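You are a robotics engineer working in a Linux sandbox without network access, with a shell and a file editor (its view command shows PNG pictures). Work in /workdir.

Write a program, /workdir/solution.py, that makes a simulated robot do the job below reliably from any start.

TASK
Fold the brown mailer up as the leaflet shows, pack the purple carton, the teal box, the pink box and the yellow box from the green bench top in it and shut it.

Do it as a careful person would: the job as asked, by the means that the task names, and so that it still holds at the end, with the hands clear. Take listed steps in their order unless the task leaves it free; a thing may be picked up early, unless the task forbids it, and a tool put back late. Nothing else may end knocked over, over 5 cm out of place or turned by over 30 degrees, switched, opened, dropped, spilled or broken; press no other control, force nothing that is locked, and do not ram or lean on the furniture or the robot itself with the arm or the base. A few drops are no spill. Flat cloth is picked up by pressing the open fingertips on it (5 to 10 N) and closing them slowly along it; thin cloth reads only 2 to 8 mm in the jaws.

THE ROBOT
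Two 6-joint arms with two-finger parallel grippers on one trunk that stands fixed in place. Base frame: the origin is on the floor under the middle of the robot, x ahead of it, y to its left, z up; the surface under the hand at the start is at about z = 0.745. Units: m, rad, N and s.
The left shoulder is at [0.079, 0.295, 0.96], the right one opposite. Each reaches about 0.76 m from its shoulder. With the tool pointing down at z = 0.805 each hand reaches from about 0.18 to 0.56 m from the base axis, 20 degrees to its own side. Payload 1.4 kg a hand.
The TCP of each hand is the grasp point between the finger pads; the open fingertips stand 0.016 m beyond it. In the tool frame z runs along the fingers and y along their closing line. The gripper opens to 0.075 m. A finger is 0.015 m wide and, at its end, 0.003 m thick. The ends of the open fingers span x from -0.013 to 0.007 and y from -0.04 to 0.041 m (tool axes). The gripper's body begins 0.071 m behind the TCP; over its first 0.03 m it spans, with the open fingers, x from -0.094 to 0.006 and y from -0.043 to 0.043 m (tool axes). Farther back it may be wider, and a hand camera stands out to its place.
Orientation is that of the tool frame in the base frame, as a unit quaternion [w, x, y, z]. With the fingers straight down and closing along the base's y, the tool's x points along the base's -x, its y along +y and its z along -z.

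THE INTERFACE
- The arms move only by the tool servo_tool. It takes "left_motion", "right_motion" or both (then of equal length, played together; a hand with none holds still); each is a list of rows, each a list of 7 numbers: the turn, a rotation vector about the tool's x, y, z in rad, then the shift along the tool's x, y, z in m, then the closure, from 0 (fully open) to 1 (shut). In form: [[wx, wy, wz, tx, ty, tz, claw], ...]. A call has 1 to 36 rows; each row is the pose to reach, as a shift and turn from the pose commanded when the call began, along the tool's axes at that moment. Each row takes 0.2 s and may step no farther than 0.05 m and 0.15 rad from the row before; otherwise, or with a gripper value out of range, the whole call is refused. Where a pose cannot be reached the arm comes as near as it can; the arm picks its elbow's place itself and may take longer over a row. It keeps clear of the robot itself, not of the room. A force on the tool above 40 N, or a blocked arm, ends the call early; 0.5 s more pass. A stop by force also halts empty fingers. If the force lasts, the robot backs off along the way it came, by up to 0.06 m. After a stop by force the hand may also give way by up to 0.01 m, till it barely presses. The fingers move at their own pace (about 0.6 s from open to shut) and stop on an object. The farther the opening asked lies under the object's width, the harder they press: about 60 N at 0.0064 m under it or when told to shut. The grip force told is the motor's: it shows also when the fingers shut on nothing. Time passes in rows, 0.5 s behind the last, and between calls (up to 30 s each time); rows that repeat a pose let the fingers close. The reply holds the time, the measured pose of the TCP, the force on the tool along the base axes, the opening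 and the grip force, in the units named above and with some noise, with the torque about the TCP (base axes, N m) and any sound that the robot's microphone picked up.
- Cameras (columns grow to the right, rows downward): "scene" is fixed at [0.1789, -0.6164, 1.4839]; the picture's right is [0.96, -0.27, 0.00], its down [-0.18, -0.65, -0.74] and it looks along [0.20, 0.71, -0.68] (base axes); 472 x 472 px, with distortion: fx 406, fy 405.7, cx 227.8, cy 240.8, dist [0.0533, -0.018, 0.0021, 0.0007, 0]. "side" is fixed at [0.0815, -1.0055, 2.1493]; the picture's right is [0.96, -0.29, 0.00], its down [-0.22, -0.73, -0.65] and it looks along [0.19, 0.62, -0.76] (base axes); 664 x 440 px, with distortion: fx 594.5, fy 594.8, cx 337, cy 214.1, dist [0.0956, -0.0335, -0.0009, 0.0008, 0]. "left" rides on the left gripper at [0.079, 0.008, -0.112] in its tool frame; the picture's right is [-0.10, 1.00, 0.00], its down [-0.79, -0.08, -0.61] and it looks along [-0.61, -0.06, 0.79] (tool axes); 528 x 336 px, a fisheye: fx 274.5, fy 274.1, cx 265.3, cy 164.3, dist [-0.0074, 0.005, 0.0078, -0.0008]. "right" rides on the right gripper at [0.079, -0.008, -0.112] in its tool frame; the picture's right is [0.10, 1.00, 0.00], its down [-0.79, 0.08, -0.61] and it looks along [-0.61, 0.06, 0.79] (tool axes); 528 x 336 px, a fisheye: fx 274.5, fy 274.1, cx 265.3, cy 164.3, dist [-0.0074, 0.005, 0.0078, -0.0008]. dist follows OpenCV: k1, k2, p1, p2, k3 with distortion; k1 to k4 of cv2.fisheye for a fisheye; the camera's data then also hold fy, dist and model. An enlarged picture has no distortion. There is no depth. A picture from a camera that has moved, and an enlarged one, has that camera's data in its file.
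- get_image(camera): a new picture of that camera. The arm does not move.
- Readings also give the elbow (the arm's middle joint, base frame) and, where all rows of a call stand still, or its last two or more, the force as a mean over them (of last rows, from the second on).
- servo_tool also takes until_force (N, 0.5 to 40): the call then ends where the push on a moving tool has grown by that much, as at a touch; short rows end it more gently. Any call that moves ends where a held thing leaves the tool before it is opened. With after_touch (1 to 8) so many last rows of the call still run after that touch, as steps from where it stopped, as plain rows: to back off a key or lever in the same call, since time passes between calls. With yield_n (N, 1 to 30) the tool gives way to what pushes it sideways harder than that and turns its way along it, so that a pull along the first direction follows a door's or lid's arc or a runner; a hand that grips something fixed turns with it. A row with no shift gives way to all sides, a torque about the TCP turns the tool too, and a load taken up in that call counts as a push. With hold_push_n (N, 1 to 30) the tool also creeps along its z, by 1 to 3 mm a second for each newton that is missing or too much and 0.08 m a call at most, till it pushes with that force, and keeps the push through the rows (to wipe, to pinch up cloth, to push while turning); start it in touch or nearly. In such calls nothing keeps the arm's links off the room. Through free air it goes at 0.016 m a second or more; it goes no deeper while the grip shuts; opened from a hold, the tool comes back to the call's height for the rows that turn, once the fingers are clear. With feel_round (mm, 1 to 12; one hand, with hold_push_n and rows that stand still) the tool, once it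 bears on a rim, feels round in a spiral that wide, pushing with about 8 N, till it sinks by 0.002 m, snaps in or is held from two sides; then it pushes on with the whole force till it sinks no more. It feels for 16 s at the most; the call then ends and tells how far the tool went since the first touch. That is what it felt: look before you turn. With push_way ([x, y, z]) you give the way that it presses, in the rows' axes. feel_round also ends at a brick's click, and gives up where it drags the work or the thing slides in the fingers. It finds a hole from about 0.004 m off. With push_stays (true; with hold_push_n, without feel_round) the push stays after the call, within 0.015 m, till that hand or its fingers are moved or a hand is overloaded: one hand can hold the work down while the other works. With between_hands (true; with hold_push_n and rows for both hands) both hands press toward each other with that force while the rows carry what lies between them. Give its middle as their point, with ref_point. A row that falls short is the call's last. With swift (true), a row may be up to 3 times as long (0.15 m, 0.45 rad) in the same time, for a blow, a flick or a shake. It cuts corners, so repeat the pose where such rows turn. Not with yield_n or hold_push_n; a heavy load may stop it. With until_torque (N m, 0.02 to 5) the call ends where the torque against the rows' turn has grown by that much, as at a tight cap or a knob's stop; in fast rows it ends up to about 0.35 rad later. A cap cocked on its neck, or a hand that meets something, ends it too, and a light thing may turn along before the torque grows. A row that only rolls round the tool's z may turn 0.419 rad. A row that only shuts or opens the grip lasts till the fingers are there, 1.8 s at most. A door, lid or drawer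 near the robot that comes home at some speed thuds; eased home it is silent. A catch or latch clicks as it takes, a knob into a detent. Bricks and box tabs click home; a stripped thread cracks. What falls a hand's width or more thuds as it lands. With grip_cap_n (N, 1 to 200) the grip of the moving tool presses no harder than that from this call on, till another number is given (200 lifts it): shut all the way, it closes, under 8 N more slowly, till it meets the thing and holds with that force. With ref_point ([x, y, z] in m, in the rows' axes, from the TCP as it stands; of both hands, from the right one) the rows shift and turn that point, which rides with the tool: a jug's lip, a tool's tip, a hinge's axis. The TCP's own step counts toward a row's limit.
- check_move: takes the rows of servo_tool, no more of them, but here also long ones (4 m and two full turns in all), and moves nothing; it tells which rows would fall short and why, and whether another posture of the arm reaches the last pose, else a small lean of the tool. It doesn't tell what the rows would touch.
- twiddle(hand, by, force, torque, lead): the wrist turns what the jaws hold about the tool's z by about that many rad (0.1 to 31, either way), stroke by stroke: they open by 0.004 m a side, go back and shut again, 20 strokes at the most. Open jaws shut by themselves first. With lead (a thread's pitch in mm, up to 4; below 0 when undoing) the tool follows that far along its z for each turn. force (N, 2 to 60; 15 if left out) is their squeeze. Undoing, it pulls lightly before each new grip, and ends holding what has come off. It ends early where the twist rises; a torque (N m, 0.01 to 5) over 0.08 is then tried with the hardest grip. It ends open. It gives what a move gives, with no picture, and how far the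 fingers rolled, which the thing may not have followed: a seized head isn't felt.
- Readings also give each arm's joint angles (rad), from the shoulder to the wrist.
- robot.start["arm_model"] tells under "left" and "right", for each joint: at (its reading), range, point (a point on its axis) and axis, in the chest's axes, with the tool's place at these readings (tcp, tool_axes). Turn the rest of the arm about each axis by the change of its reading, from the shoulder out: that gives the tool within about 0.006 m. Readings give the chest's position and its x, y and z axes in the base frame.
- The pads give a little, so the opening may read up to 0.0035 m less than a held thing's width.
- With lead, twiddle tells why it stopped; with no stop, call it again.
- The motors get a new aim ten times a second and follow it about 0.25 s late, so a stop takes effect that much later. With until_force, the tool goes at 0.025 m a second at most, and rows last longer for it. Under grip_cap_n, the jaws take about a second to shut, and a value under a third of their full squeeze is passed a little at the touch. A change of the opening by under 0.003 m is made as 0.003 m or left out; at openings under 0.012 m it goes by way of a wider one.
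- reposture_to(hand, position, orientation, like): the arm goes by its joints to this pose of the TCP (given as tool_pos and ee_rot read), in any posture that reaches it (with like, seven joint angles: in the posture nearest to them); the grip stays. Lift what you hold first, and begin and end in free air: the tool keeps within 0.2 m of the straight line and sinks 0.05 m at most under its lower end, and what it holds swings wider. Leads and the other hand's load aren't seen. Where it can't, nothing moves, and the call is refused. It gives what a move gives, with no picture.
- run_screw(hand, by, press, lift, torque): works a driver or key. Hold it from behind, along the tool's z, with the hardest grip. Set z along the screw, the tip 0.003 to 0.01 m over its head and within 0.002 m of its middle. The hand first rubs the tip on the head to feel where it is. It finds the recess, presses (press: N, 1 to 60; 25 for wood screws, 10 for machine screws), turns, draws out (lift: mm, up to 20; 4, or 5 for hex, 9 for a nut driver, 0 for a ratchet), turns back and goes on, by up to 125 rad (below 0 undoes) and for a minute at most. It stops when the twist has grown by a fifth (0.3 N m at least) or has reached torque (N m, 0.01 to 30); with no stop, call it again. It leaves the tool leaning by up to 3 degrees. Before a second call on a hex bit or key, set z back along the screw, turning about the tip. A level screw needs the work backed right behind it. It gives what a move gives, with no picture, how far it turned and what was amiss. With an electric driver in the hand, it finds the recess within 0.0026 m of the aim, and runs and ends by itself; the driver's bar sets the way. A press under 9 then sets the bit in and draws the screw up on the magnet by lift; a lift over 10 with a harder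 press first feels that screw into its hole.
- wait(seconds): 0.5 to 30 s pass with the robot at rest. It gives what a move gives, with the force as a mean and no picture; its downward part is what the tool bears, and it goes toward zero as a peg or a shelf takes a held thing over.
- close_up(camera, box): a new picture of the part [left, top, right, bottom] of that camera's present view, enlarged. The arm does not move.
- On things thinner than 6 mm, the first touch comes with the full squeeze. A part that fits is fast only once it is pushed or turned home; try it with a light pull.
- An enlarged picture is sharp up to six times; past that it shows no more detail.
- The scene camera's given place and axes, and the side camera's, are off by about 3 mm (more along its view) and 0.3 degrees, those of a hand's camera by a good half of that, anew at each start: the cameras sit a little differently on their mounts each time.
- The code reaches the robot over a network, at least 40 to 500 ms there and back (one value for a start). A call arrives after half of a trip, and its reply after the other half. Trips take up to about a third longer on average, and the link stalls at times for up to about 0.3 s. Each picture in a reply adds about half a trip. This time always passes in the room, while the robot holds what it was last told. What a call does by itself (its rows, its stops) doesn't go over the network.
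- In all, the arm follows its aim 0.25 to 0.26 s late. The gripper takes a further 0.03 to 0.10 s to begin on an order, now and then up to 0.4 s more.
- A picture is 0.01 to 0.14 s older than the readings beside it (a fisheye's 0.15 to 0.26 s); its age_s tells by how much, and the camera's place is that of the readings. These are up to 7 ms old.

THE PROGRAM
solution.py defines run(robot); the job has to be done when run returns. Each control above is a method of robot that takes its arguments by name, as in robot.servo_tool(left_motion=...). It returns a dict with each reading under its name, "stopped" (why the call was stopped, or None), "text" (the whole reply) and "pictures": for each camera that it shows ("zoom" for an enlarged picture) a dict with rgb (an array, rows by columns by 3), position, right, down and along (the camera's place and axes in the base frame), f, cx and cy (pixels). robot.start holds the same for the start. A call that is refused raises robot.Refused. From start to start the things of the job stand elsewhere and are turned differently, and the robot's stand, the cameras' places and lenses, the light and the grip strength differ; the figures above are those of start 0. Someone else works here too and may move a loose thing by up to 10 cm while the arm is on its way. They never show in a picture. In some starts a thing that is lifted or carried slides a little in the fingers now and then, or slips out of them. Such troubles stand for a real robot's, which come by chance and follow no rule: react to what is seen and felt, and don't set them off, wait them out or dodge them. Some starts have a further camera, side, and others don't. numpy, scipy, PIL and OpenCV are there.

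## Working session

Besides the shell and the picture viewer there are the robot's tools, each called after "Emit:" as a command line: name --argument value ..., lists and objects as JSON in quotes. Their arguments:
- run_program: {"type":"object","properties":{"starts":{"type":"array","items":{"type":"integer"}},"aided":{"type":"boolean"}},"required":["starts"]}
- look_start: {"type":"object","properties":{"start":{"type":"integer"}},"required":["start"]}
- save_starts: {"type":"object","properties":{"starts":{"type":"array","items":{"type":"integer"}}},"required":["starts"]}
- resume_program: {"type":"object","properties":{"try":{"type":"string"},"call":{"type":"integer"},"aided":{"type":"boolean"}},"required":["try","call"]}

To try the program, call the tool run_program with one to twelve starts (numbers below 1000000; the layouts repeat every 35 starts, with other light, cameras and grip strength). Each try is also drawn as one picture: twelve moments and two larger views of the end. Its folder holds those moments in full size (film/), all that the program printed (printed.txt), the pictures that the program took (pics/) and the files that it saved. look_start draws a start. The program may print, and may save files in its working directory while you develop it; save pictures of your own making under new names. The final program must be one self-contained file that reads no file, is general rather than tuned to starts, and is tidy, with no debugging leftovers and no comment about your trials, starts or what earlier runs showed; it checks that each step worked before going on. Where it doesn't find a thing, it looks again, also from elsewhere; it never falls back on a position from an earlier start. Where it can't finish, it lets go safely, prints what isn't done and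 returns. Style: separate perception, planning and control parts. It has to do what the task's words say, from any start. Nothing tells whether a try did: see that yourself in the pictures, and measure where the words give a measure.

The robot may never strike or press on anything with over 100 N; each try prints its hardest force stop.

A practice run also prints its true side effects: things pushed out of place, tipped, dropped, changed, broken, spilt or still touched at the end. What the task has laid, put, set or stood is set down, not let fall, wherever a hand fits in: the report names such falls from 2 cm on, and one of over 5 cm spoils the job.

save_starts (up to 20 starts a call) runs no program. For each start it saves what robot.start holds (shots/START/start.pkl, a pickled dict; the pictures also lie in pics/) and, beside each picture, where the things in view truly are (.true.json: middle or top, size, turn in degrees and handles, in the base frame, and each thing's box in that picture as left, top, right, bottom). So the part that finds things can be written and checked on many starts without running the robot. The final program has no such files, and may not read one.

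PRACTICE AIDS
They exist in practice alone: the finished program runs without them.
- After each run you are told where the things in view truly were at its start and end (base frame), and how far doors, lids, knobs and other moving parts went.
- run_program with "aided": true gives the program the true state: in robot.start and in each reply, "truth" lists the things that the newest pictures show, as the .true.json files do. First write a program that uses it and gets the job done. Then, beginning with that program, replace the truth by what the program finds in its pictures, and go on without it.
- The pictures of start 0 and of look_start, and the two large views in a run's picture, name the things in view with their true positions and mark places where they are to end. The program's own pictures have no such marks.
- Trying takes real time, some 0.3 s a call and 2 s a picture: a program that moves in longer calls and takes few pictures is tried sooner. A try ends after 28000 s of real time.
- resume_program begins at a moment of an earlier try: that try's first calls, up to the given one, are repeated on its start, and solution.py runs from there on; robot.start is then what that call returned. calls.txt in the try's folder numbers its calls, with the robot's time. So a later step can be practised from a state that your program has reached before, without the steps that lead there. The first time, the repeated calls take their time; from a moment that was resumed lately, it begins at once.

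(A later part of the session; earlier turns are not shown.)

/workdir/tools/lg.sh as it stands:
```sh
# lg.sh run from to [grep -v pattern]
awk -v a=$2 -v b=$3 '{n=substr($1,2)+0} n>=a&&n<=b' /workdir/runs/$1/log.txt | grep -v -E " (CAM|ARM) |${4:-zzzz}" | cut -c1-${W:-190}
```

View /workdir/runs/081_start5/film.png

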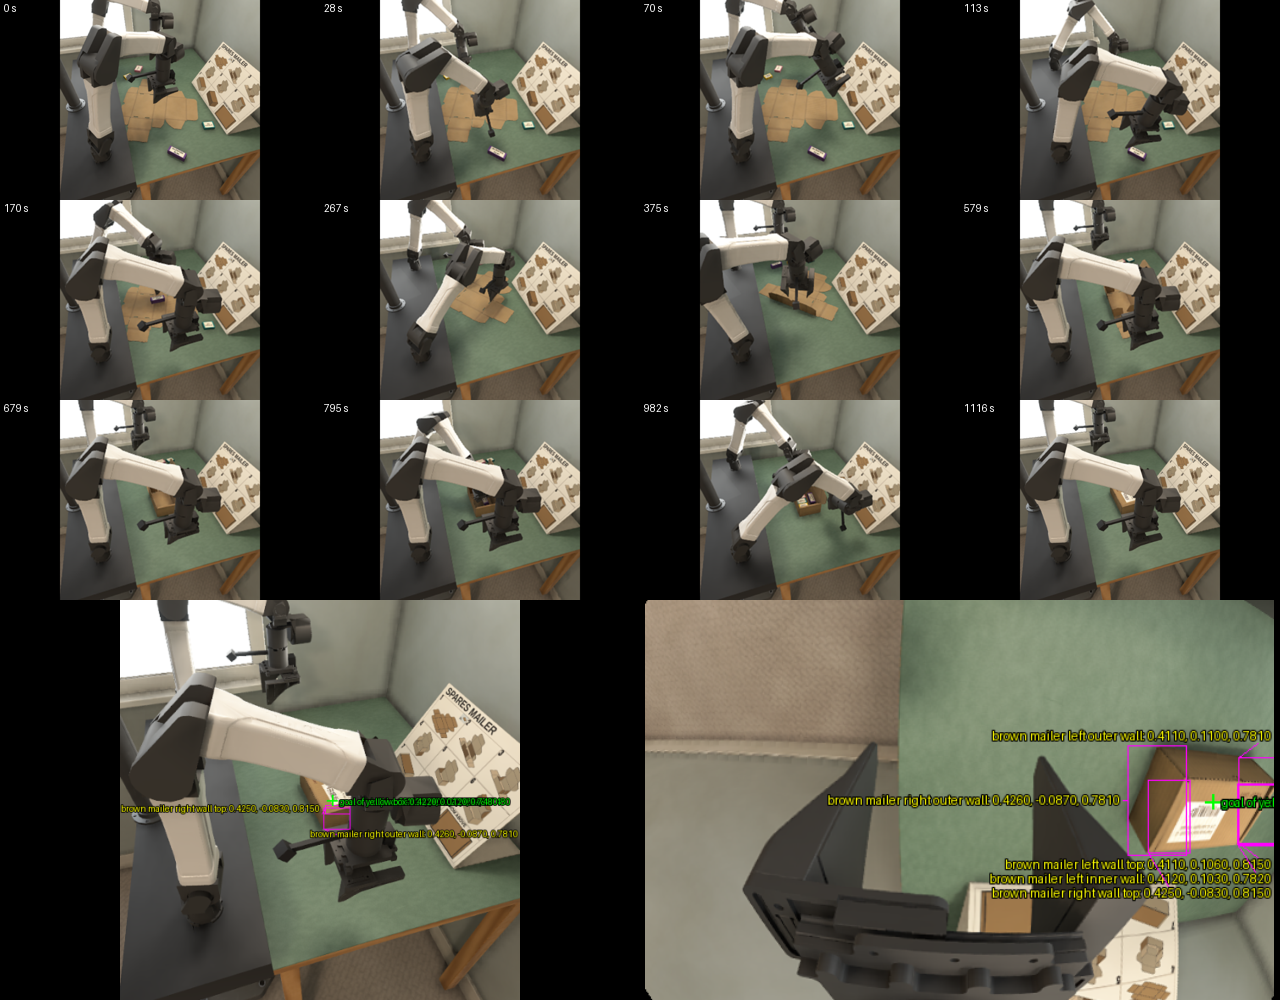

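```bash
cd /workdir; for s in 2 5 10 12 15 16 18 22 23 26 27 32; do echo "--- $s"; grep -E 'press_lid|LOOK shut_lid|guide_tuck' runs/081_start$s/log.txt | cut -c1-170 | tail -9; done
```

```text
--- 2
#518 921s LOOK shut_lid d(-2.0 -1.2 -0.4) lid=0/-1 tuck=0/0 mis 0.006 0.3s 
#559 997s guide_tuck l(-59 7 87)e(-0 1 3) r(30 -27 86)e(-1 1 4)F(-0 1 -6) | lid=63 Lwing=167
#560 998s guide_tuck r(30 -28 79)e(-0 2 9)F(0 2 -6) | M(413 5 2 -88 0)
#564 1004s guide_tuck l(-101 -6 97)e(0 -0 1) | lid=67 Lwing=103 tuck=112 M(414 9 1 -87 0)
#565 1009s guide_tuck l(-319 -106 185)e(1 4 -3) | pu(-4 43 17 1 0)
#566 1013s guide_tuck r(30 -46 90)e(-3 10 -0)F(0 0 -3) | lid=69 tuck=104
#567 1015s press_lid r(30 -53 71)e(-3 5 -2)F(0 0 -14) | lid=91 tuck=88 M(406 7 1 -91 0) ye(42 -14 11 -5 0)
#568 1017s press_lid r(30 -53 191)e(-10 10 -5)r(2 2 -0) | 
#574 1021s LOOK shut_lid d(-0.6 -1.9 -0.5) lid=90/91 tuck=90/88 mis 0.002 0.3s 
--- 5
#543 1072s press_lid r(30 -53 71)e(-1 -6 9)F(0 0 -14)R(1 3 22) | Lwing=106
#544 1074s press_lid r(30 -53 191)e(-3 8 1) | pi(-50 -9 11 -5 0)
#550 1078s LOOK shut_lid d(1.0 -0.4 -0.3) lid=84/83 tuck=90/96 mis 0.004 0.3s 
#552 1086s press_lid r(30 -53 71)e(-1 -4 9)F(0 0 -14) | lid=84 Lwing=108
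#553 1089s press_lid r(30 -53 191)e(4 4 2) | Lwing=103
#559 1092s LOOK shut_lid d(1.4 -0.4 0.2) lid=84/83 tuck=90/95 mis 0.004 0.3s 
#561 1100s press_lid r(30 -53 71)e(-2 -4 -1)F(0 0 -14) | lid=91 tuck=88
#562 1103s press_lid r(30 -53 191)e(-5 5 -0) | 
#568 1106s LOOK shut_lid d(1.9 -1.1 -0.4) lid=86/92 tuck=90/88 mis 0.004 0.3s 
--- 10
#505 934s LOOK shut_lid d(0.5 0.1 -0.3) lid=1/-1 tuck=-2/-0 mis 0.009 0.4s 
#547 1014s guide_tuck l(-57 6 88)e(-1 2 2) r(30 -27 87)e(2 1 5)F(-0 1 -6) | Lwing=168 lid=62 tuck=112
#548 1016s guide_tuck r(30 -28 79)e(1 2 9)F(-0 2 -6) | tuck=115
#552 1021s guide_tuck l(-98 -7 98)e(0 -2 -0) | Lwing=103 lid=70 tuck=112 M(416 3 1 -89 0)
#553 1026s guide_tuck l(-317 -117 185)e(0 3 -2) | 
#554 1030s guide_tuck r(30 -46 90)e(-3 8 0)F(0 0 -3) | tuck=103 M(412 2 1 -91 0)
#555 1032s press_lid r(30 -53 71)e(-3 4 -4)F(0 0 -14) | lid=91 tuck=88 M(407 -1 1 -93 0)
#556 1034s press_lid r(30 -53 191)e(-7 6 1) | 
#562 1039s LOOK shut_lid d(-0.0 -0.8 0.0) lid=91/91 tuck=90/88 mis 0.003 0.3s 
--- 12
#508 937s LOOK shut_lid d(-0.6 -1.2 0.2) lid=0/-0 tuck=0/0 mis 0.007 0.3s 
#550 1017s guide_tuck l(-57 6 86)e(-1 1 2) r(30 -27 88)e(1 -1 4)F(-0 1 -6) | Lwing=168 lid=63 tuck=110
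#551 1018s guide_tuck r(30 -29 80)e(-0 1 10)F(0 2 -6) | tuck=114
#555 1023s guide_tuck l(-99 -7 96)e(-0 -2 0) | Lwing=103 lid=70 tuck=110 M(410 5 1 -87 0)
#556 1028s guide_tuck l(-323 -116 185)e(-1 5 -3) | 
#557 1032s guide_tuck r(30 -48 91)e(-3 8 -1)F(0 0 -3) | tuck=103 M(406 2 1 -89 0)
#558 1034s press_lid r(30 -53 71)e(-4 3 -3)F(0 0 -14) | lid=91 tuck=88 M(401 2 1 -90 0)
#559 1036s press_lid r(30 -53 191)e(-6 4 -1) | 
#565 1041s LOOK shut_lid d(-1.5 -1.6 -0.4) lid=91/91 tuck=90/88 mis 0.002 0.4s 
--- 15
#509 908s LOOK shut_lid d(-0.4 -0.2 1.0) lid=2/-0 tuck=-2/0 mis 0.011 0.4s 
#551 985s guide_tuck l(-59 9 87)e(-1 1 1) r(30 -27 87)e(0 1 1)F(0 1 -6) | Lwing=164 lid=64
#552 987s guide_tuck l(-101 -5 97)e(1 -1 -0) | Lwing=104 M(414 3 1 -88 0)
#553 992s guide_tuck l(-324 -111 185)e(-1 4 -4) | 
#554 996s guide_tuck r(30 -47 90)e(-2 8 0)F(0 0 -3) | lid=70 tuck=104
#555 998s press_lid r(30 -53 71)e(-3 4 -4)F(0 0 -14) | lid=91 tuck=88 M(408 2 1 -91 0)
#556 1000s press_lid r(30 -53 191)e(-7 6 -1) | 
#562 1004s LOOK shut_lid d(0.1 -1.0 0.8) lid=90/91 tuck=85/88 mis 0.002 0.3s 
--- 16
#504 1029s guide_tuck l(-60 8 88)e(-2 2 2) r(30 -28 88)e(1 2 6)F(0 1 -6) | Lwing=168 lid=62 tuck=111
#505 1031s guide_tuck r(30 -29 81)e(1 4 11)F(0 2 -6) | tuck=115
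#506 1033s guide_tuck r(30 -30 73)e(-1 6 16)r(4 -1 -0)F(-0 2 -6)w42.8 | Lwing=165 lid=65 M(421 -4 2 -89 0)
#507 1036s guide_tuck l(-102 -5 98)e(-2 -4 -7)w14.3 | Lwing=113 lid=70 tuck=111 M(421 12 2 -85 0) pi(-46 -15 12 -2 0)
#508 1041s guide_tuck l(-326 -111 185)e(-2 4 -2) | Lwing=103
#509 1045s guide_tuck r(30 -48 91)e(-2 4 -1)F(0 0 -3) | lid=74 tuck=102 M(416 5 1 -86 0)
#510 1048s press_lid r(30 -53 71)e(-4 1 -5)F(0 0 -14) | lid=91 tuck=88 M(412 4 1 -87 0)
#511 1050s press_lid r(30 -53 191)e(-6 3 -4) | 
#517 1055s LOOK shut_lid d(1.2 -0.4 -0.6) lid=90/91 tuck=90/88 mis 0.004 0.3s 
--- 18
#537 1067s LOOK shut_lid d(0.1 -0.5 -0.6) lid=1/-0 tuck=-2/0 mis 0.005 0.3s 
#579 1152s guide_tuck l(-57 3 87)e(-2 4 1) r(30 -27 88)e(0 -2 4)F(-0 1 -6) | Lwing=167 lid=63 tuck=108
#580 1154s guide_tuck r(30 -28 80)e(1 0 10)F(-0 2 -6) | tuck=112
#581 1156s guide_tuck l(-99 -10 98)e(1 -1 1) | Lwing=104 lid=67 tuck=108 M(423 -4 1 -87 0)
#582 1162s guide_tuck l(-320 -115 185)e(-0 1 -4) | 
#583 1165s guide_tuck r(30 -48 91)e(-3 6 -1)F(0 0 -3) | lid=71 tuck=103
#584 1168s press_lid r(30 -53 71)e(-4 5 -4)F(0 0 -14) | lid=91 tuck=88 M(419 -6 1 -88 0) pi(-50 -15 11 -4 0)
#585 1170s press_lid r(30 -53 191)e(-5 1 0) | 
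#591 1175s LOOK shut_lid d(-0.8 -0.2 -0.0) lid=92/91 tuck=90/88 mis 0.002 0.4s 
--- 22
#489 902s LOOK shut_lid d(-0.5 -0.7 0.1) lid=1/0 tuck=-1/0 mis 0.010 0.3s 
#530 981s guide_tuck l(-65 10 85)e(-1 3 1) r(30 -27 86)e(-1 -1 2)F(0 1 -6)w45.3 | Lwing=162 lid=65 tuck=110 M(420 -11 1 -91 0)
#531 983s guide_tuck r(30 -28 79)e(0 2 6)F(0 2 -6) | tuck=113
#532 985s guide_tuck l(-106 -4 95)e(1 0 -1) | Lwing=103 lid=70 M(421 -5 1 -87 0)
#533 990s guide_tuck l(-329 -115 185)e(0 5 -2) | 
#534 994s guide_tuck r(30 -46 90)e(-2 10 -2)F(0 0 -3) | tuck=103 M(417 -6 1 -89 0)
#535 996s press_lid r(30 -53 71)e(-2 4 -4)F(0 0 -14) | lid=91 tuck=88 M(408 -7 1 -90 0)
#536 998s press_lid r(30 -53 191)e(-6 3 -2) | 
#543 1004s LOOK shut_lid d(1.0 -0.6 -0.2) lid=87/91 tuck=90/88 mis 0.003 0.4s 
--- 23
#488 869s LOOK shut_lid d(0.3 -2.5 0.1) lid=0/-1 tuck=-2/-0 mis 0.008 0.3s 
#530 944s guide_tuck l(-54 12 85)e(-1 -1 1) r(30 -27 87)e(4 0 2)F(0 1 -6) | Lwing=166 lid=64
#531 946s guide_tuck r(30 -28 79)e(3 -0 8)F(-0 2 -6) | 
#532 948s guide_tuck l(-96 -2 96)e(0 -2 -2) | Lwing=110 M(418 10 1 -88 0)
#533 953s guide_tuck l(-322 -107 185)e(1 1 -3) | Lwing=103 lid=66
#534 957s guide_tuck r(30 -46 90)e(-4 9 1)F(0 0 -3) | lid=70 tuck=103 M(421 5 1 -89 0)
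#535 959s press_lid r(30 -53 71)e(-3 3 -3)F(0 0 -14) | lid=91 tuck=88 M(413 3 1 -91 0)
#536 961s press_lid r(30 -53 191)e(-6 4 2) | 
#542 965s LOOK shut_lid d(1.2 -1.4 0.2) lid=87/91 tuck=90/88 mis 0.002 0.4s 
--- 26
#516 934s LOOK shut_lid d(0.5 -0.1 0.4) lid=1/-0 tuck=1/0 mis 0.015 0.3s 
#558 1011s guide_tuck l(-57 9 85)e(-0 0 2) r(30 -26 86)e(3 0 2)F(-0 1 -6) | Lwing=166 lid=63
#559 1012s guide_tuck r(30 -27 78)e(3 1 9)F(-0 2 -6) | 
#560 1014s guide_tuck l(-99 -4 96)e(1 -6 -6)w14.2 | Lwing=153 lid=69 M(407 16 4 -85 1) pi(-43 -15 15 -2 1) ye(40 -16 12 -5 1)
#561 1020s guide_tuck l(-321 -108 185)e(-1 0 -3) | M(409 12 1 -87 0) pi(-44 -16 11 -1 0)
#562 1023s guide_tuck r(30 -45 90)e(-3 9 1)F(0 0 -3) | tuck=104 M(408 2 1 -88 0)
#563 1026s press_lid r(30 -53 71)e(-3 4 -4)F(0 0 -14) | lid=91 tuck=88 M(401 -1 1 -91 0)
#564 1028s press_lid r(30 -53 191)e(-4 6 -3) | 
#570 1032s LOOK shut_lid d(0.1 -0.3 0.1) lid=87/91 tuck=90/88 mis 0.002 0.3s 
--- 27
#494 937s LOOK shut_lid d(1.5 -0.3 -1.0) lid=0/0 tuck=1/0 mis 0.012 0.3s 
#535 1016s guide_tuck l(-60 8 85)e(-2 2 3) r(30 -27 88)e(1 -1 5)F(0 1 -6) | Lwing=167 lid=63 tuck=108
#536 1017s guide_tuck r(30 -29 80)e(-0 1 9)F(-0 2 -6) | tuck=113
#537 1020s guide_tuck l(-102 -6 95)e(1 -0 2) | Lwing=104 lid=70 tuck=109 M(415 2 1 -87 0)
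#538 1025s guide_tuck l(-322 -104 185)e(2 5 -3) | Rinner=102
#539 1028s guide_tuck r(30 -48 91)e(-2 8 0)F(0 0 -3) | tuck=103 M(412 0 1 -89 0) pi(-43 -15 11 1 0)
#540 1031s press_lid r(30 -53 71)e(-3 5 -3)F(0 0 -14) | lid=91 tuck=88 M(406 -1 1 -90 0)
#541 1033s press_lid r(30 -53 191)e(-4 3 -1) | 
#547 1037s LOOK shut_lid d(2.5 -0.3 -0.4) lid=86/91 tuck=88/88 mis 0.004 0.3s 
--- 32
#536 975s LOOK shut_lid d(1.0 0.4 -0.5) lid=0/-1 tuck=1/0 mis 0.013 0.3s 
#577 1052s guide_tuck l(-60 9 85)e(-0 1 1) r(30 -26 86)e(3 0 1)F(-0 1 -6) | lid=64 Lwing=163
#580 1055s !! failed guide_tuck an arm fell short
#591 1072s LOOK shut_lid d(0.5 -1.1 -0.1) lid=65/62 tuck=102/106 mis 0.003 0.4s 
#593 1079s press_lid r(30 -53 71)e(-1 -6 -5)F(0 0 -14) | lid=91 tuck=88
#594 1082s press_lid r(30 -53 191)e(-3 5 0) | 
#600 1085s LOOK shut_lid d(-0.2 0.1 -0.4) lid=90/91 tuck=90/88 mis 0.004 0.3s 
```

```bash
cd /workdir; W=200 sh tools/lg.sh 081_start5 367 489 | grep -E "nudge|pi\(|ye\(|te\(|pu\("; grep -n -A28 "^PACKING" src/4_planning.py
```

```text
#386 779s lower_in l(-182 18 42)e(2 -1 -2)w26.9 | pu(413 180 43 180 21)
#393 791s lower_in l(-19 18 98)e(-2 -3 -2)w26.9 | pu(-17 13 99 0 20)
#394 793s lower_in l(-8 22 48)e(1 -1 0)w26.9 | pu(-4 19 50 1 21)
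#395 795s touch_down l(-2 24 17)e(-1 -2 2)F(0 0 -2)w26.9 | pu(1 20 21 1 21)
#396 797s leave_box l(-20 -6 97)e(4 2 4) | pu(1 20 17 2 0)
#400 802s nudge l(-5 -4 38)e(1 0 1) | 
#401 804s nudge l(0 -2 13)e(2 0 2) | 
#402 806s nudge l(0 27 13)e(-0 -0 2) | pu(2 40 17 -4 0)
#403 807s nudge l(-0 15 13)e(0 -2 -4) | 
#404 809s nudge l(-19 9 103)e(4 0 3) | 
#411 829s lower_in l(-165 -12 38)e(1 0 0)w38.6 | M(389 -11 1 -90 0) te(375 166 38 90 1)
#418 841s lower_in l(0 -12 93)e(-1 -2 -2)w38.6 | te(1 -28 91 1 2)
#419 843s lower_in l(0 -8 43)e(1 1 1)w38.6 | te(2 -20 42 -0 1)
#420 845s touch_down l(0 -6 12)e(-3 -1 -0)F(0 0 -2)w38.6 | te(-1 -20 12 -0 1)
#433 868s lower_in l(-151 -18 38)e(-0 -3 -1)w40.8 | M(383 -35 1 -91 0) pu(-1 41 17 -4 0) pi(367 138 41 -90 12)
#440 880s lower_in l(-39 -18 93)e(-1 -2 0)w40.8 | pi(-39 -23 97 0 12)
#441 882s lower_in l(-48 -14 43)e(1 -1 -0)w40.8 | pi(-44 -18 46 -1 11)
#442 884s touch_down l(-53 -12 12)e(1 -3 0)F(0 0 -2)w40.8 | pi(-51 -17 15 -1 11)
#443 886s leave_box l(-38 -48 88)e(1 -0 0) | M(383 -38 1 -90 0) pi(-52 -17 11 -3 0)
#447 891s nudge l(-80 -15 36)e(3 0 1) | 
#448 892s nudge l(-80 -15 36)e(-2 -3 -0) | 
#449 894s nudge l(-80 -15 36)e(0 -2 1) | 
#450 895s nudge l(-87 -13 11)e(2 1 1) | 
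#451 897s nudge l(-66 -13 11)e(-1 -1 3) | pi(-42 -17 11 0 0)
#452 898s nudge l(-74 -13 11)e(-1 -1 -2) | 
#453 899s nudge l(-51 -19 101)e(4 3 -0) | 
#460 919s lower_in l(-181 -17 26)e(1 -1 -1)w37.0 | ye(366 145 32 87 13)
#467 931s lower_in l(35 -17 89)e(-1 -2 -1)w37.0 | ye(33 -25 94 -1 12)
#468 933s lower_in l(45 -13 39)e(1 0 1)w37.0 | ye(46 -20 46 -1 13)
#469 935s touch_down l(51 -11 8)e(-2 -2 1)F(0 0 -2)w37.0 | ye(50 -20 15 -1 12)
#470 937s leave_box l(34 -47 85)e(4 1 2) | ye(51 -20 11 -2 0)
#474 942s nudge l(77 -15 36)e(1 0 1) | 
#475 944s nudge l(83 -13 11)e(-0 -1 0) | 
#476 946s nudge l(63 -13 11)e(2 -0 -1) | ye(41 -18 11 -4 0)
#477 946s nudge l(71 -13 11)e(3 0 4) | 
#478 948s nudge l(50 -19 101)e(3 1 1) | 
199:PACKING = {"purple carton": (0, 28, 180, 21, 0), "teal box": (0, -13, -90, 0, 0),
200-           "pink box": (-54, -13, -90, 0, 11), "yellow box": (52, -13, -90, 0, -13)}
201-# The strokes by which shut fingers then close up the gaps, to leave room for the next box and the lid's wings.
202-# Each has its start, its end and how much further the fingers lean, to reach down along the wall.
203-NUDGES = {"purple carton": ((0, -2, 13), (0, 27, 13), 0), "pink box": ((-87, -13, 11), (-66, -13, 11), 6),
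204-          "yellow box": ((83, -13, 11), (63, -13, 11), -2)}
205-
206-
207-def packing_grasps(box):
208-    return [box_grasp(box, 25 if box.size[1] > 30 else 12, azimuth) for azimuth in (0, 180)]
209-
210-
211-def packed_pose(box):
212-    """The box's pose in the mailer at the moment when its lowest edge touches the floor."""
213-    x, y, yaw, about_x, about_y = PACKING[box.name]
214-    tilted = pose(rotation(np.radians([about_x, about_y, 0])) @ rotation(Z * np.radians(yaw)), (x, y, 0))
215-    return shift(z=CARD - carried(tilted, box.corners)[:, 2].min()) @ tilted
216-
217-
218-def nudging(box):
219-    start, end, lean = NUDGES[box.name]
220-    axes = rotation(Y * np.radians(lean)) @ (packed_pose(box) @ packing_grasps(box)[0])[:3, :3]
221-    return Target(pose(axes, start), 0), Target(pose(axes, end), 0)
222-
223-
224-def over(target, height):
225-    """Higher up in the mailer, on a line that leans with the hand and away from the lid."""
226-    return target.shifted(-target.tip[0, 2] * height, -.07 * height, height)
227-
```

```bash
cd /workdir; W=190 sh tools/lg.sh 081_start32 178 200; echo; W=190 sh tools/lg.sh 081_start32 376 384; echo; W=190 sh tools/lg.sh 081_start32 566 592; echo; W=190 sh tools/lg.sh 081_start15 310 317;echo;  W=190 sh tools/lg.sh 081_start15 372 380; echo; W=190 sh tools/lg.sh 081_start10 129 138
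```

```text
#178 281s lift_front_edge l(61 -97 7)e(-0 -1 -1) | 
#179 283s lift_front_edge l(61 -97 -1)e(2 -4 3)F(0 0 -18)R(1 -0 22) | 
#180 285s lift_front_edge l(61 -95 -1)e(1 -4 3)F(0 0 -18)w64.6R(-0 -0 24) | 
#181 288s lift_front_edge l(61 -86 18)e(2 -5 5)F(0 0 -14)w63.7 | f=35
#182 290s lift_front_edge l(61 -89 12)e(2 -7 5)F(0 0 -18)w63.7 | f=22
#183 293s lift_front_edge l(61 -97 72)e(-0 -4 -4) | f=12
#184 296s raise_front_wall l(-152 74 230)e(-1 -1 1) r(110 -187 230)e(0 2 -2) | 
#189 297s LOOK raise_front_wall d(1.4 0.1 -0.4) f=11/12 mis 0.003 0.3s 
#190 302s push_front_wall l(-25 32 25)e(-5 -3 -2) r(236 -329 185)e(-1 -1 -0) | 
#191 304s push_front_wall l(-25 32 1)e(0 -0 -0)F(0 0 -14) | 
#192 309s !! right hand out of reach, approached as far as the arm can: row 21 (row 21: the arm would meet the robot's body; short by 0.008 m and 0.0 rad)
#194 311s !! failed push_front_wall an arm fell short
#194 311s !! PRINT Trying again: an arm fell short.
#195 312s let_go l(-25 31 1)e(-0 1 0) r(48 -124 70)e(1 0 0) | 
#196 314s let_go l(-43 41 58)e(10 -0 7) | 
#197 316s let_go l(-249 149 185)e(2 1 2) | 
#198 318s let_go r(49 -153 122)e(-2 9 11)r(3 1 -0) | 
#199 323s let_go r(236 -329 185)e(2 1 -2) | 
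#200 326s raise_front_wall l(-153 75 230)e(2 0 3) r(111 -185 230)e(-0 0 -3) | 

#376 707s lock_side l(-93 30 29)e(0 -1 0)F(0 0 -9)w2.0 | 
#377 708s squeeze_side r(95 -14 24)e(-2 1 -1)w14.2 | 
#378 710s squeeze_side r(95 -14 24)e(-3 1 -0)w8.6 | 
#379 712s lock_side r(95 -14 24)e(-6 -1 -1)F(0 0 -24)w9.2 | M(385 1 1 -89 0)
#380 713s !! stopped in row 4 (right hand): the force on the tool passed its limit at 40 N (the readings are from after the stop); the commanded pose is now the measured one
#383 716s .. heard: click, click
#383 716s lock_side r(95 -14 19)e(-5 -5 -11)F(0 0 -23)w9.5 | 
#384 718s lock_side r(89 -19 8)e(2 2 0)w9.2 | 

#566 1035s fold_wings l(-65 23 108)e(-2 0 -1)F(0 0 -2)w4.9 | b=91 lid=40 pu(-12 42 20 3 2) te(-2 -14 14 1 2) ye(41 -12 15 -4 2)
#570 1036s LOOK put_tuck_in d(-1.8 1.8 0.6) lid=42/40 tuck=7/-1 mis 0.037 0.2s 
#571 1040s fold_tuck r(30 -7 204)e(-5 -1 -1) | 
#572 1041s fold_tuck r(30 -15 195)e(1 2 1) | tuck=3
#573 1043s push_over l(-61 23 108)e(0 -1 -4)F(0 0 -2)w5.0 r(30 -28 169)e(1 2 5)F(0 -0 -3) | lid=43 tuck=23 pu(-10 42 17 2 0) te(-0 -15 11 1 0) ye(41 -13 11 -4 0)
#574 1045s push_over l(-61 23 108)e(1 -1 -3)F(-0 -2 -2)w5.0 r(30 -26 142)e(2 -3 -1)F(-0 2 -4) | tuck=67
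#575 1046s push_over l(-61 23 108)e(0 0 -4)F(0 -3 -2)w5.0 r(30 -17 123)e(3 2 -3)F(0 5 -3) | tuck=107
#576 1049s fold_tuck l(-61 23 108)e(1 -2 -5)F(0 0 -2)w5.6 r(30 -13 118)e(2 1 -4)F(-0 0 -5)w48.4 | tuck=115
#577 1052s guide_tuck l(-60 9 85)e(-0 1 1) r(30 -26 86)e(3 0 1)F(-0 1 -6) | lid=64 Lwing=163
#578 1053s !! left hand out of reach, approached as far as the arm can: row 1 (row 1: the arm can't take that pose from this posture; short by 0.0 m and 0.052 rad)
#580 1055s !! failed guide_tuck an arm fell short
#580 1055s !! PRINT Trying again: an arm fell short.
#581 1056s let_go l(-61 9 86)e(-0 0 0) r(32 -27 86)e(1 1 0) | Lwing=159
#582 1057s let_go l(-116 -9 99)e(-1 4 6) | Lwing=104
#583 1062s let_go l(-320 -106 185)e(-1 5 -3) | 
#584 1064s let_go r(32 -59 137)e(-10 1 7) | lid=62 tuck=106 M(407 3 1 -89 0)
#585 1067s let_go r(360 -114 185)e(3 2 -1) | 
#586 1071s shut_lid l(-200 -93 230)e(1 0 2) r(170 -97 230)e(-1 1 -2) | 
#591 1072s LOOK shut_lid d(0.5 -1.1 -0.1) lid=65/62 tuck=102/106 mis 0.003 0.4s 
#592 1076s shut_lid r(30 -53 126)e(2 -7 -1) | 

#310 590s roll_side l(-93 37 34)e(2 1 -0)F(1 -0 -9)w2.1 r(91 -14 86)e(-6 -1 2)F(-1 0 -1) | Rfe=102 Router=92 Rtop=39 Rinner=13 Rbe=103 Lbe=99 M(389 8 1 -93 0)
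#311 592s roll_side l(-93 37 34)e(2 1 -1)F(0 0 -9)w2.1 r(89 -14 24)e(-3 3 4)F(2 0 -1) | Rfe=89 Router=89 Rtop=72 Rinner=92 Rbe=89
#312 594s lock_side l(-90 33 30)e(-0 0 0)F(0 0 -9)w2.1 | Rinner=97
#313 595s squeeze_side r(95 -14 24)e(-10 6 4) | Rtop=70 Rinner=91
#314 596s !! stopped in row 1 (left hand): the force on the tool passed its limit at 40 N (the readings are from after the stop); the commanded pose is now the measured one
#317 599s squeeze_side r(95 -14 24)e(-2 6 3)w8.8 | Rtop=73 Rinner=108

#372 691s release r(358 -87 185)e(1 3 -2) | 
#373 696s travel l(-407 -68 94)e(0 2 -2) | 
#375 697s BOX purple True (332 414 14) d(2.4 -1.0 -1.1) 
#376 698s !! stopped in row 4 (left hand): the force on the tool passed its limit at 40 N (the readings are from after the stop); the commanded pose is now the measured one
#378 700s !! failed pack_box stopped in row 4 (left hand): the force on the tool passed its limit at 40 N (the readings are from after the stop); the commanded pose is now the measured one
#378 700s !! PRINT Trying again: stopped in row 4 (left hand): the force on the tool passed its limit at 40 N (the readings are from after the stop); the commanded pose is now the measured o
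#379 701s let_go l(-409 -66 65)e(-0 0 -0) r(360 -88 184)e(0 -0 0) | 
#380 702s let_go l(-406 -77 124)e(-5 9 5) | 

#129 207s transfer l(-75 13 9)e(2 1 -0)w38.8 | te(368 10 11 44 0)
#130 212s transfer l(-410 321 33)e(-2 5 6)w38.8 | te(584 411 38 104 1)
#131 213s touch_down l(-410 321 5)e(-3 0 5)F(0 0 -2)w38.8 | te(581 411 8 105 0)
#132 214s touch_down l(-410 321 4)e(-3 1 6)F(0 0 -5)w38.8 | 
#133 215s !! stopped in row 2 (left hand): the force on the tool passed its limit at 40 N (the readings are from after the stop); the commanded pose is now the measured one
#136 219s leave_box l(-410 290 88)e(1 3 -1) | 
#137 221s clear_bench l(-391 32 185)e(4 6 3) r(264 -150 185)e(-0 -0 -1) | 
#137 221s == STEP raise the front wall | 
#138 225s raise_front_wall l(-271 14 230)e(2 1 2) r(85 -85 230)e(1 1 -3) | 
```

```bash
cd /workdir; sed -n 228,435p src/4_planning.py
```

```text
def beside(target):
    """Clear of the mailer's left wall."""
    return over(target, 80).shifted(x=-165 - target.tip[0, 3])


# ---- Sliding the blank (base frame) --------------------------------------------------

PRESSING_SPOTS = folded(inner_points(15, 14), {}) * (1, 1, 0)


def next_slide(place, goal, bench):
    """A place on the way to the goal that one stroke reaches."""
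    yaw, wanted = bench_place(place)[2], bench_place(goal)[2]
    middle, end = carried(place, BLANK_MIDDLE), carried(goal, BLANK_MIDDLE)
    if abs(wrapped(wanted - yaw)) > 32:
        turned = on_bench(0, 0, yaw + 35 * np.sign(wrapped(wanted - yaw)))
        end[0] = min(end[0], bench.back - 10 - carried(turned, BORDER - BLANK_MIDDLE)[:, 0].max())
        end[0] = max(end[0], bench.front + 90)
    else:
        turned = on_bench(0, 0, yaw + 1.12 * wrapped(wanted - yaw))
    end = middle + (end - middle) * min(1.1, 110 / (length(end - middle) + 1))
    return pose(turned[:3, :3], end) @ shift(*-BLANK_MIDDLE)


def sliding(arm, start, end, bench):
    """The stroke of one hand that presses on the blank and takes it from start to end."""
    centred = shift(*BLANK_MIDDLE)
    places = [between(start @ centred, end @ centred, share) @ inverse(centred) for share in np.linspace(0, 1, 9)]
    tracks = np.array([carried(place, PRESSING_SPOTS) for place in places]).swapaxes(0, 1) + Z
    wanted = carried(places[4], BLANK_MIDDLE) - (25, 135 * arm.side, 0)
    for track in sorted(tracks, key=lambda track: length((track[4] - wanted) * (.7, 1, 0))):
        stroke, nearest = [], track[:, 0].min()
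        for point, step in zip(track, np.diff(track, axis=0, prepend=track[:1])):
            away = point - arm.shoulder
            lean = min(np.interp(length(away[:2]), (300, 560), (12, 30)), np.interp(nearest, (250, 400), (-22, 30)))
            stroke.append(fingertip(point, (lean, np.degrees(np.arctan2(-away[1], -away[0])), 180))
                          .pressing(3.6 * unit(step) - 8 * Z))
        if nearest > max(bench.front + 25, 250) and arm.margins([target.tip for target in stroke]).min() > .25:
            return stroke
    raise Failed("the blank lies out of reach")


# ---- The front and back walls (from here on in the mailer's frame) -------------------

FRONT_DEPTH = 68
HOLDING_DOWN = fingertip((-25, 32, 1), (20, 150, 90))


def spanning_front(angle, span, inner=0, outer=0, height=-3):
    """One pad on the front wall's crease and one at its edge, each pressing down so hard."""
    crease = np.array([55, -59, CARD])
    edge = carried(panel_poses({"front": angle})["front"], (55, -127, 0)) + Z * CARD / 2
    way = unit(edge - crease - Z * CARD * (angle <= 0))
    axes = np.column_stack([-X, -way, np.cross(X, way)]) @ rotation(Y * np.radians(-10))
    target = Target(pose(axes, crease + Z * height + way * span / 2 - 6 * axes[:, 0]), span)
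    return target.pressing(-inner * Z, (6, span / 2, 0)).pressing(-outer * Z, (6, -span / 2, 0))


def front_push(angle, force):
    """One pad of the open jaws lifts the front wall by its edge, then pushes it over well below that."""
    low, inset = max(0, 60 - angle), np.interp(angle, (12, 40, 75, 130), (8, 15, 31, 23))
    pad = behind("front", {"front": angle}, 52, -127 + inset * cosd(low), inset * sind(low) + min(2, angle / 30))
    axes, panel = leaning(30, -90, 90), panel_poses({"front": angle})["front"]
    target = Target(pose(axes, np.maximum(pad, (-np.inf, -np.inf, 7)) - 22 * axes[:, 1]), 44)
    return target.pressing(force * (panel[:3, 2] + low / 60 * panel[:3, 1]), (0, 22, 0))


def front_hold(angle):
    return pinching("front", {"front": angle}, 45, -105, (0, 1), -1)


def propped(place, angle):
    """The blank tilted up on its right and far corners, so that a hand gets under its left."""
    return place @ turn_about((240, 53, 0), (-94, 162, 0), angle)


def back_hold(angle, slant=29, x=-118, y=108):
    return pinching("back", {"back": angle}, x, y, (cosd(slant), -sind(slant)), -1)


def back_turn(start, angle):
    """In the base frame: the back wall is turned up while the blank comes down and swings round."""
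    x, y, yaw = bench_place(start)
    x, yaw, tilt = lookup(angle, [(0, x, yaw, 24), (30, x, -60, 12), (60, 410, -75, 0), (100, 420, -88, 0)])
    moment = 30 + 2 * angle
    target = back_hold(angle).moved(propped(on_bench(x, y, yaw), tilt))
    down = moment / 118 + np.interp(angle, (70, 130), (0, 2))
    return Target(target.tip, 0, -down * Z, .6 * moment * on_bench(x, y, yaw)[:3, 0])


# ---- The ears and side walls (planned on the right side) -----------------------------

SIDE_GRIP, SIDE_LEAN = -14, 25      # so far to the front and so leaning, the hand's body misses the lid


def handle(angle):
    return pinching("front", {"front": angle}, 50, -85, (-sind(20), cosd(20)), -1)


def ear_push(wall, wall_angle, angle, effort=1, gap=3):
    if wall == "back":
        give, azimuth = lookup(angle, [(0, 0, 20), (30, 3, 16), (60, 1.5, 12), (90, 0, 9.7), (150, -5, 5)])
        attitude, y = (42, azimuth, -15), 78
    else:
        give, attitude, y = 0, (38, np.interp(angle, (0, 60, 140), (-20, 0, 10)), 180), -78
    ear = f"right {wall} ear"
    return pushing(ear, {wall: wall_angle + give, ear: angle}, 135, y, gap, attitude, effort * (.5 + angle / 200))


def ear_hold(back, ear):
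    return pinching("right back ear", {"back": back, "right back ear": ear}, 122, 88, (-sind(42), -cosd(42)), 1)


def side_jaws(point, outward, forward, opening=0, force=(0, 0, 0)):
    """Jaws that close along x, with the inner pad at a point, leaning outward and to the robot."""
    axes = axes_along(-np.array([sind(outward), -sind(forward) * cosd(outward), cosd(forward) * cosd(outward)]), -Y)
    return Target(pose(axes, point - axes[:, 1] * opening / 2), opening).pressing(force, (0, opening / 2, 0))


def side_roll(outer, curl, room=20):
    """One pad raises the side and curls it over; the other comes down outside the outer wall."""
    angles, total = {"right outer": outer, "right top": curl / 2, "right inner": curl / 2}, outer + curl
    outward, forward = lookup(total, [(0, 60, 0), (60, 55, 8), (135, 22, SIDE_LEAN), (195, 18, SIDE_LEAN), (250, 0, SIDE_LEAN)])
    slant, inset = max(0, 107 - outward - total), np.interp(total, (195, 245), (28, 18))
    point = behind("right inner", angles, 240 - inset * cosd(slant), SIDE_GRIP, 2 + inset * sind(slant))
    outside = 99.6 + 68 * cosd(outer) + np.interp(total, (185, 220), (room, min(room, 3)))
    opening = np.interp(total, (120, 150), (0, 1)) * (outside - point[0]) / cosd(outward)
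    force = np.interp(total, (0, 60, 135, 270), (.3, .7, 1.4, 2.3)) * inward("right inner", angles)
    return side_jaws(point, outward, forward, min(WIDEST, opening), force)


def side_right(outer, force, gap=1, outward=60, opening=WIDEST):
    """The outer pad rights a wall that is curled already, while the inner one comes over the curl."""
    angles = {"right outer": outer}
    jaws = side_jaws(behind("right outer", angles, 152, SIDE_GRIP, gap), outward, SIDE_LEAN + (outward - 22) / 2, opening)
    return Target(jaws.tip @ shift(y=opening), opening).pressing(force * inward("right outer", angles), (0, -opening / 2, 0))


def side_approach(x, height):
    return side_jaws(np.array([x, SIDE_GRIP, height]), 60, 0)


def side_raise(outer):
    return side_roll(outer, outer * 8 / 15 - 1)


def side_hold(height):
    return side_jaws(np.array([94.7, SIDE_GRIP, height]), 0, SIDE_LEAN - 5)


# ---- The lid -------------------------------------------------------------------------

WING_HEIGHT = 122       # higher up, the finger would be in the tuck's way
LID_TIPPED, LID_TUCKED = 42, 65


def lid_turn(angle):
    return turn_about((0, 59, 69.4), X, angle)


def wing_jaws(pad, opening, lid):
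    """Jaws from the side, with the front pad at a point that tips with the lid. The wrist follows only so far."""
    tipped = lid_turn(min(lid, 53))[:3, :3]
    return Target(pose(tipped @ leaning(68, 0, 180), carried(lid_turn(lid), pad) + tipped[:, 1] * opening / 2), opening)


def wing_push(angle, lid, effort=1, gap=3):
    """The front pad folds the wing in, while the other comes behind the lid."""
    angles, lever = {**WALLS_UP, "right wing": angle}, np.interp(lid, (0, LID_TUCKED), (40, 14))
    pad = behind("right wing", angles, 87.4 + lever, WING_HEIGHT + 57.6, gap)
    force = effort * np.interp(angle, (0, 20, 150), (0, .6, 1.8)) * inward("right wing", {**angles, "lid": lid})
    return wing_jaws(pad, max(0, 72 - pad[1]), lid).pressing(force)


def wing_pinch(lid):
    return wing_jaws(np.array([65, 60.4 - 2 * CARD, WING_HEIGHT]), 2 * CARD, lid).opened(0)


def on_lid(panel, lid, tuck, distance, gap=0):
    """A point on the outside of the lid or the tuck, at a distance from the crease between them."""
    return behind(panel, {**WALLS_UP, "lid": lid, "tuck": tuck}, 30, 242 + distance * (1 if panel == "tuck" else -1), gap)


def lid_jaws(pad, slope, opening, rear=False, force=(0, 0, 0)):
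    """Jaws astride the tuck's crease, with the front or the rear pad at a point."""
    way, sign = Y * cosd(slope) + Z * sind(slope), -1 if rear else 1
    tip = pose(axes_along(np.cross(way, X), X), pad + sign * way * opening / 2)
    return Target(tip, opening).pressing(force, (0, sign * opening / 2, 0))


def astride_tuck(lid, span, force=0):
    """Jaws on the wedge of the lid and the tuck, where this is folded as far as the wings let it."""
    target = lid_jaws(on_lid("tuck", lid, 115, span / 2 / sind(32.5)), lid - 32.5, span)
    return target.pressing(force * unit(target.tip[:3, 2] - 1.5 * Z))       # steeply, or the mailer would slide


def lid_press(lid, force, gap=0, slope=0, opening=WIDEST, reach=40):
    return lid_jaws(on_lid("lid", lid, 90, reach, gap), slope, min(opening, WIDEST), True, -force * Z)


def tuck_push(angle, force, gap=2):
    """The front pad pushes the tuck of the tipped lid round, while the rear one comes over the lid."""
    push = force * inward("tuck", {**WALLS_UP, "lid": LID_TIPPED, "tuck": angle})
    slope, opening = lookup(angle, [(0, 12, 68), (50, 7, 68), (80, 7, 68), (105, 7, 58)])
    return lid_jaws(on_lid("tuck", LID_TIPPED, angle, 45, gap), slope, opening, force=push)
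```

```bash
cd /workdir; cat src/5_control.py
```

```text
# ======================================================================================
# Control
# ======================================================================================

class Slipped(Failed):
    """What a hand carried has left it."""


class Order:
    """What is commanded to one hand in one row, and what that is meant to bring about."""

    def __init__(self, target, tcp, ordered, planned, way):
        self.target, self.tcp, self.ordered, self.planned, self.way = target, tcp, ordered, planned, way


class Hand:
    """One arm's state. Its soft joints are commanded beyond their aim, by friction and load."""

    STIFFNESS = np.array([80e3, 80e3, 80e3, 10e3, 10e3, 10e3])      # N mm / rad
    LAG_RISING = np.array([8, 23, 15, 22, 18, 20]) / 1000           # rad
    LAG_FALLING = np.array([6, 29, 20, 27, 20, 20]) / 1000

    def __init__(self, name, start):
        self.name, self.arm = name, Arm(name, start)
        self.read(start)
        self.sent, self.adrift = self.tcp, True
        self.give_up()

    def read(self, reply):
        w, *xyz = reply[f"{self.name}_ee_rot"]
        self.tcp = pose(Rotation.from_quat([*xyz, w]).as_matrix(), np.array(reply[f"{self.name}_tool_pos"]) * 1000)
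        self.joints = np.array(reply[f"{self.name}_joint angles"])[JOINTS]
        self.width = reply[f"{self.name}_grip_width"] * 1000

    def give_up(self):
        """Takes where the hand is as its aim."""
        target = Target(self.arm.true_tip(self.joints), min(self.width, WIDEST))
        self.order = Order(target, self.sent, self.joints, self.joints, np.zeros(6))

    @property
    def aim(self):
        return self.order.target

    @property
    def lag(self):
        return self.order.ordered - self.joints

    @property
    def links(self):
        return self.joints - self.arm.unread(self.lag)

    @property
    def tip(self):
        return self.arm.true_tip(self.links)

    def softness(self, way):
        """How far the tip gives for each newton along a direction."""
        torques = self.arm.torques(self.order.planned, way, np.zeros(3))
        return (1 + Arm.GIVE) * (torques ** 2 / self.STIFFNESS).sum()

    def orders(self, targets, from_reading):
        way, last, orders = self.order.way.copy(), (self.links if from_reading else self.order.planned).copy(), []
        for target in targets:
            joints = self.arm.joints_for(target.tip)
            moving = np.abs(joints - last) > .002
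            way[moving], last[moving] = np.sign(joints - last)[moving], joints[moving]
            lag = way * np.where(way > 0, self.LAG_RISING, self.LAG_FALLING)
            lag += self.arm.torques(joints, target.force, target.torque) / self.STIFFNESS
            ordered = np.clip(joints + lag + self.arm.unread(lag), self.arm.low + .02, self.arm.high - .02)
            orders.append(Order(target, self.arm.chain(ordered)[0] @ inverse(TIP), ordered, joints, way.copy()))
        return orders

    def row(self, order):
        step = inverse(self.sent) @ order.tcp
        closure = float(np.clip(1 - order.target.opening / WIDEST, 0, 1))
        return [*rotation_vector(step).tolist(), *(step[:3, 3] / 1000).tolist(), closure]


class Rig:
    """Plays paths of targets on the robot."""

    ROW_TIME, MOST_ROWS = 0.2, 36

    def __init__(self, robot):
        self.robot, self.clicks, self.still = robot, 0, False
        self.hands = {name: Hand(name, robot.start) for name in HANDS}

    def move(self, frame=np.eye(4), speed=150, spin=40, hold=0, grip=None, from_reading=False, carrying=False, **paths):
        """Takes each named hand through its targets, which are given in a frame."""
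        current = {name: self.hands[name].aim for name in paths}
        steps = {name: [] for name in paths}
        last = max(len(path) for path in paths.values()) - 1
        for index in range(last + 1):
            wanted = {name: path[min(index, len(path) - 1)].moved(frame) for name, path in paths.items()}
            count = 1
            for name, target in wanted.items():
                target.opening = current[name].opening if target.opening is None else target.opening
                distance, angle = apart(current[name].tip, target.tip)
                seconds = max(distance / speed, angle / spin, length(target.force - current[name].force) / 30)
                count = max(count, int(np.ceil(seconds / self.ROW_TIME - 1e-6)))
            shares = np.arange(1, count + 1) / count
            if hold and index == last and count > 2 and speed >= 130:       # eased, so that the arm does not swing
                shares = np.insert(shares, -1, 1 - .3 / count)
            for name in paths:
                steps[name] += [current[name].toward(wanted[name], share) for share in shares]
            current = wanted
        orders = [self.hands[name].orders(steps[name], from_reading) for name in paths]
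        rows = [dict(zip(paths, row)) for row in zip(*orders)]
        self.still = False
        self._play(rows + rows[-1:] * hold, {} if grip is None else {"grip_cap_n": grip}, carrying)

    def settle(self, name):
        """Takes out what friction has left of a hand's error in free air."""
        for _ in range(2):
            if apart(self.hands[name].tip, self.hands[name].aim.tip)[0] > 2:
                self.move(**{name: [self.hands[name].aim]}, from_reading=True, hold=1)

    def wait(self, seconds):
        self._read(self.robot.wait(seconds=seconds))

    def _anchor(self, hand):
        """Rows are steps from the commanded pose, which a stop blurs: commands that pose outright."""
        *xyz, w = Rotation.from_matrix(hand.sent[:3, :3]).as_quat().tolist()
        try:
            reply = self.robot.reposture_to(hand=hand.name, position=(hand.sent[:3, 3] / 1000).tolist(),
                                            orientation=[w, *xyz], like=np.insert(hand.joints, 2, 0).tolist())
        except self.robot.Refused:
            return
        self._read(reply)
        hand.adrift, self.still = bool(reply["stopped"]), False

    def come_to_rest(self):
        """Waits until the hands have stopped swinging."""
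        for hand in self.hands.values():
            if hand.adrift and hand.aim.tip[2, 3] > 900:
                self._anchor(hand)
        for _ in range(0 if self.still else 3):
            before = [hand.tcp for hand in self.hands.values()]
            self.wait(.5)
            if all(apart(tcp, hand.tcp)[0] < 1 for tcp, hand in zip(before, self.hands.values())):
                break
        self.still = True

    def _read(self, reply):
        self.clicks += str(reply.get("heard")).count("click")
        for hand in self.hands.values():
            hand.read(reply)

    def _within_limits(self, rows):
        """Puts rows in between where a step is longer than the robot allows."""
        last, result = {name: hand.sent for name, hand in self.hands.items()}, []
        for row in rows:
            count = int(np.max([np.divide(apart(last[name], row[name].tcp), (49, 8.4)) for name in row])) + 1
            result += [{name: Order(order.target, between(last[name], order.tcp, (k + 1) / count), order.ordered,
                                    order.planned, order.way) for name, order in row.items()} for k in range(count)]
            last = {name: order.tcp for name, order in row.items()}
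        return result

    def _play(self, rows, options, carrying):
        rows, jolts = self._within_limits(rows), 0
        while rows:
            batch, rows = rows[:self.MOST_ROWS], rows[self.MOST_ROWS:]
            before = {name: hand.order for name, hand in self.hands.items()}
            motions = {f"{name}_motion": [self.hands[name].row(row[name]) for row in batch] for name in batch[0]}
            reply = self.robot.servo_tool(**motions, **options)
            self._read(reply)
            for name, order in batch[-1].items():
                self.hands[name].order, self.hands[name].sent = order, order.tcp
            stop = reply["stopped"] or ""
            if not stop and "out of reach" not in reply["text"]:
                continue
            for hand in self.hands.values():
                hand.sent, hand.adrift = hand.tcp, True
                self._anchor(hand)
            # A jolt on a hand that stands still, or card that gives way in its jaws, is no reason to give up.
            found = re.search(r"row (\d+) \((\w+) hand", stop)
            done, name = (int(found[1]), found[2]) if found else (len(batch), HANDS[0])
            lately = [row.get(name, before[name]).target.tip for row in [before, *batch][:done + 1][-4:]]
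            jolts += 1
            jolted = "force" in stop and apart(lately[0], lately[-1])[0] < 6
            if jolts > 3 or not (jolted or "left the tool" in stop and not carrying):
                for hand in self.hands.values():
                    hand.give_up()
                raise Slipped(stop) if "left the tool" in stop else Failed(stop or "an arm fell short")
            idle = {name: order for name, order in before.items() if name not in batch[0]}
            rows = self._within_limits([{**row, **idle} for row in batch[min(done, len(batch)) - 1:] + rows])


class Eyes:
    """Takes pictures, and gives them the true poses of their cameras."""

    def __init__(self, rig):
        self.rig, self.robot, self.hands = rig, rig.robot, rig.hands
        pictures = self.robot.start["pictures"]
        self.lenses = {name: Lens(picture) for name, picture in pictures.items()}
        self.seats = {name: inverse(self._bearer(name)) @ camera_pose(picture) for name, picture in pictures.items()}
        self.fixed = {name: np.eye(4) for name in pictures if name not in HANDS}
        self.tints = {}

    def _bearer(self, camera):
        return self.hands[camera].tcp @ TIP if camera in HANDS else np.eye(4)

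    def _correction(self, camera):
        if camera not in HANDS:
            return self.fixed[camera]
        hand = self.hands[camera]
        return hand.tip @ hand.arm.mount(hand.arm.errors) @ inverse(self._bearer(camera))

    def _view(self, camera, picture):
        return View(picture, self._correction(camera) @ camera_pose(picture), self.tints[camera])

    def whole(self, camera):
        self.rig.come_to_rest()
        picture = self.robot.get_image(camera=camera)["pictures"][camera]
        if camera not in self.tints:
            self.tints[camera] = bench_tint(picture["rgb"])
        return self._view(camera, picture)

    def close(self, camera, points):
        """An enlarged view of some points."""
        self.rig.come_to_rest()
        lens = self.lenses[camera]
        place = self._correction(camera) @ self._bearer(camera) @ self.seats[camera]
        pixels = lens.project(carried(inverse(place), points))
        size = np.array([lens.width, lens.height])
        margin = 30 * lens.focal[0] / length(points.mean(0) - place[:3, 3])
        low = np.clip(pixels.min(0) - margin, 0, size - 60)
        high = np.clip(pixels.max(0) + margin, low + 60, size)
        box = [int(value) for value in (*low, *high)]
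        return self._view(camera, self.robot.close_up(camera=camera, box=box)["pictures"]["zoom"])
```

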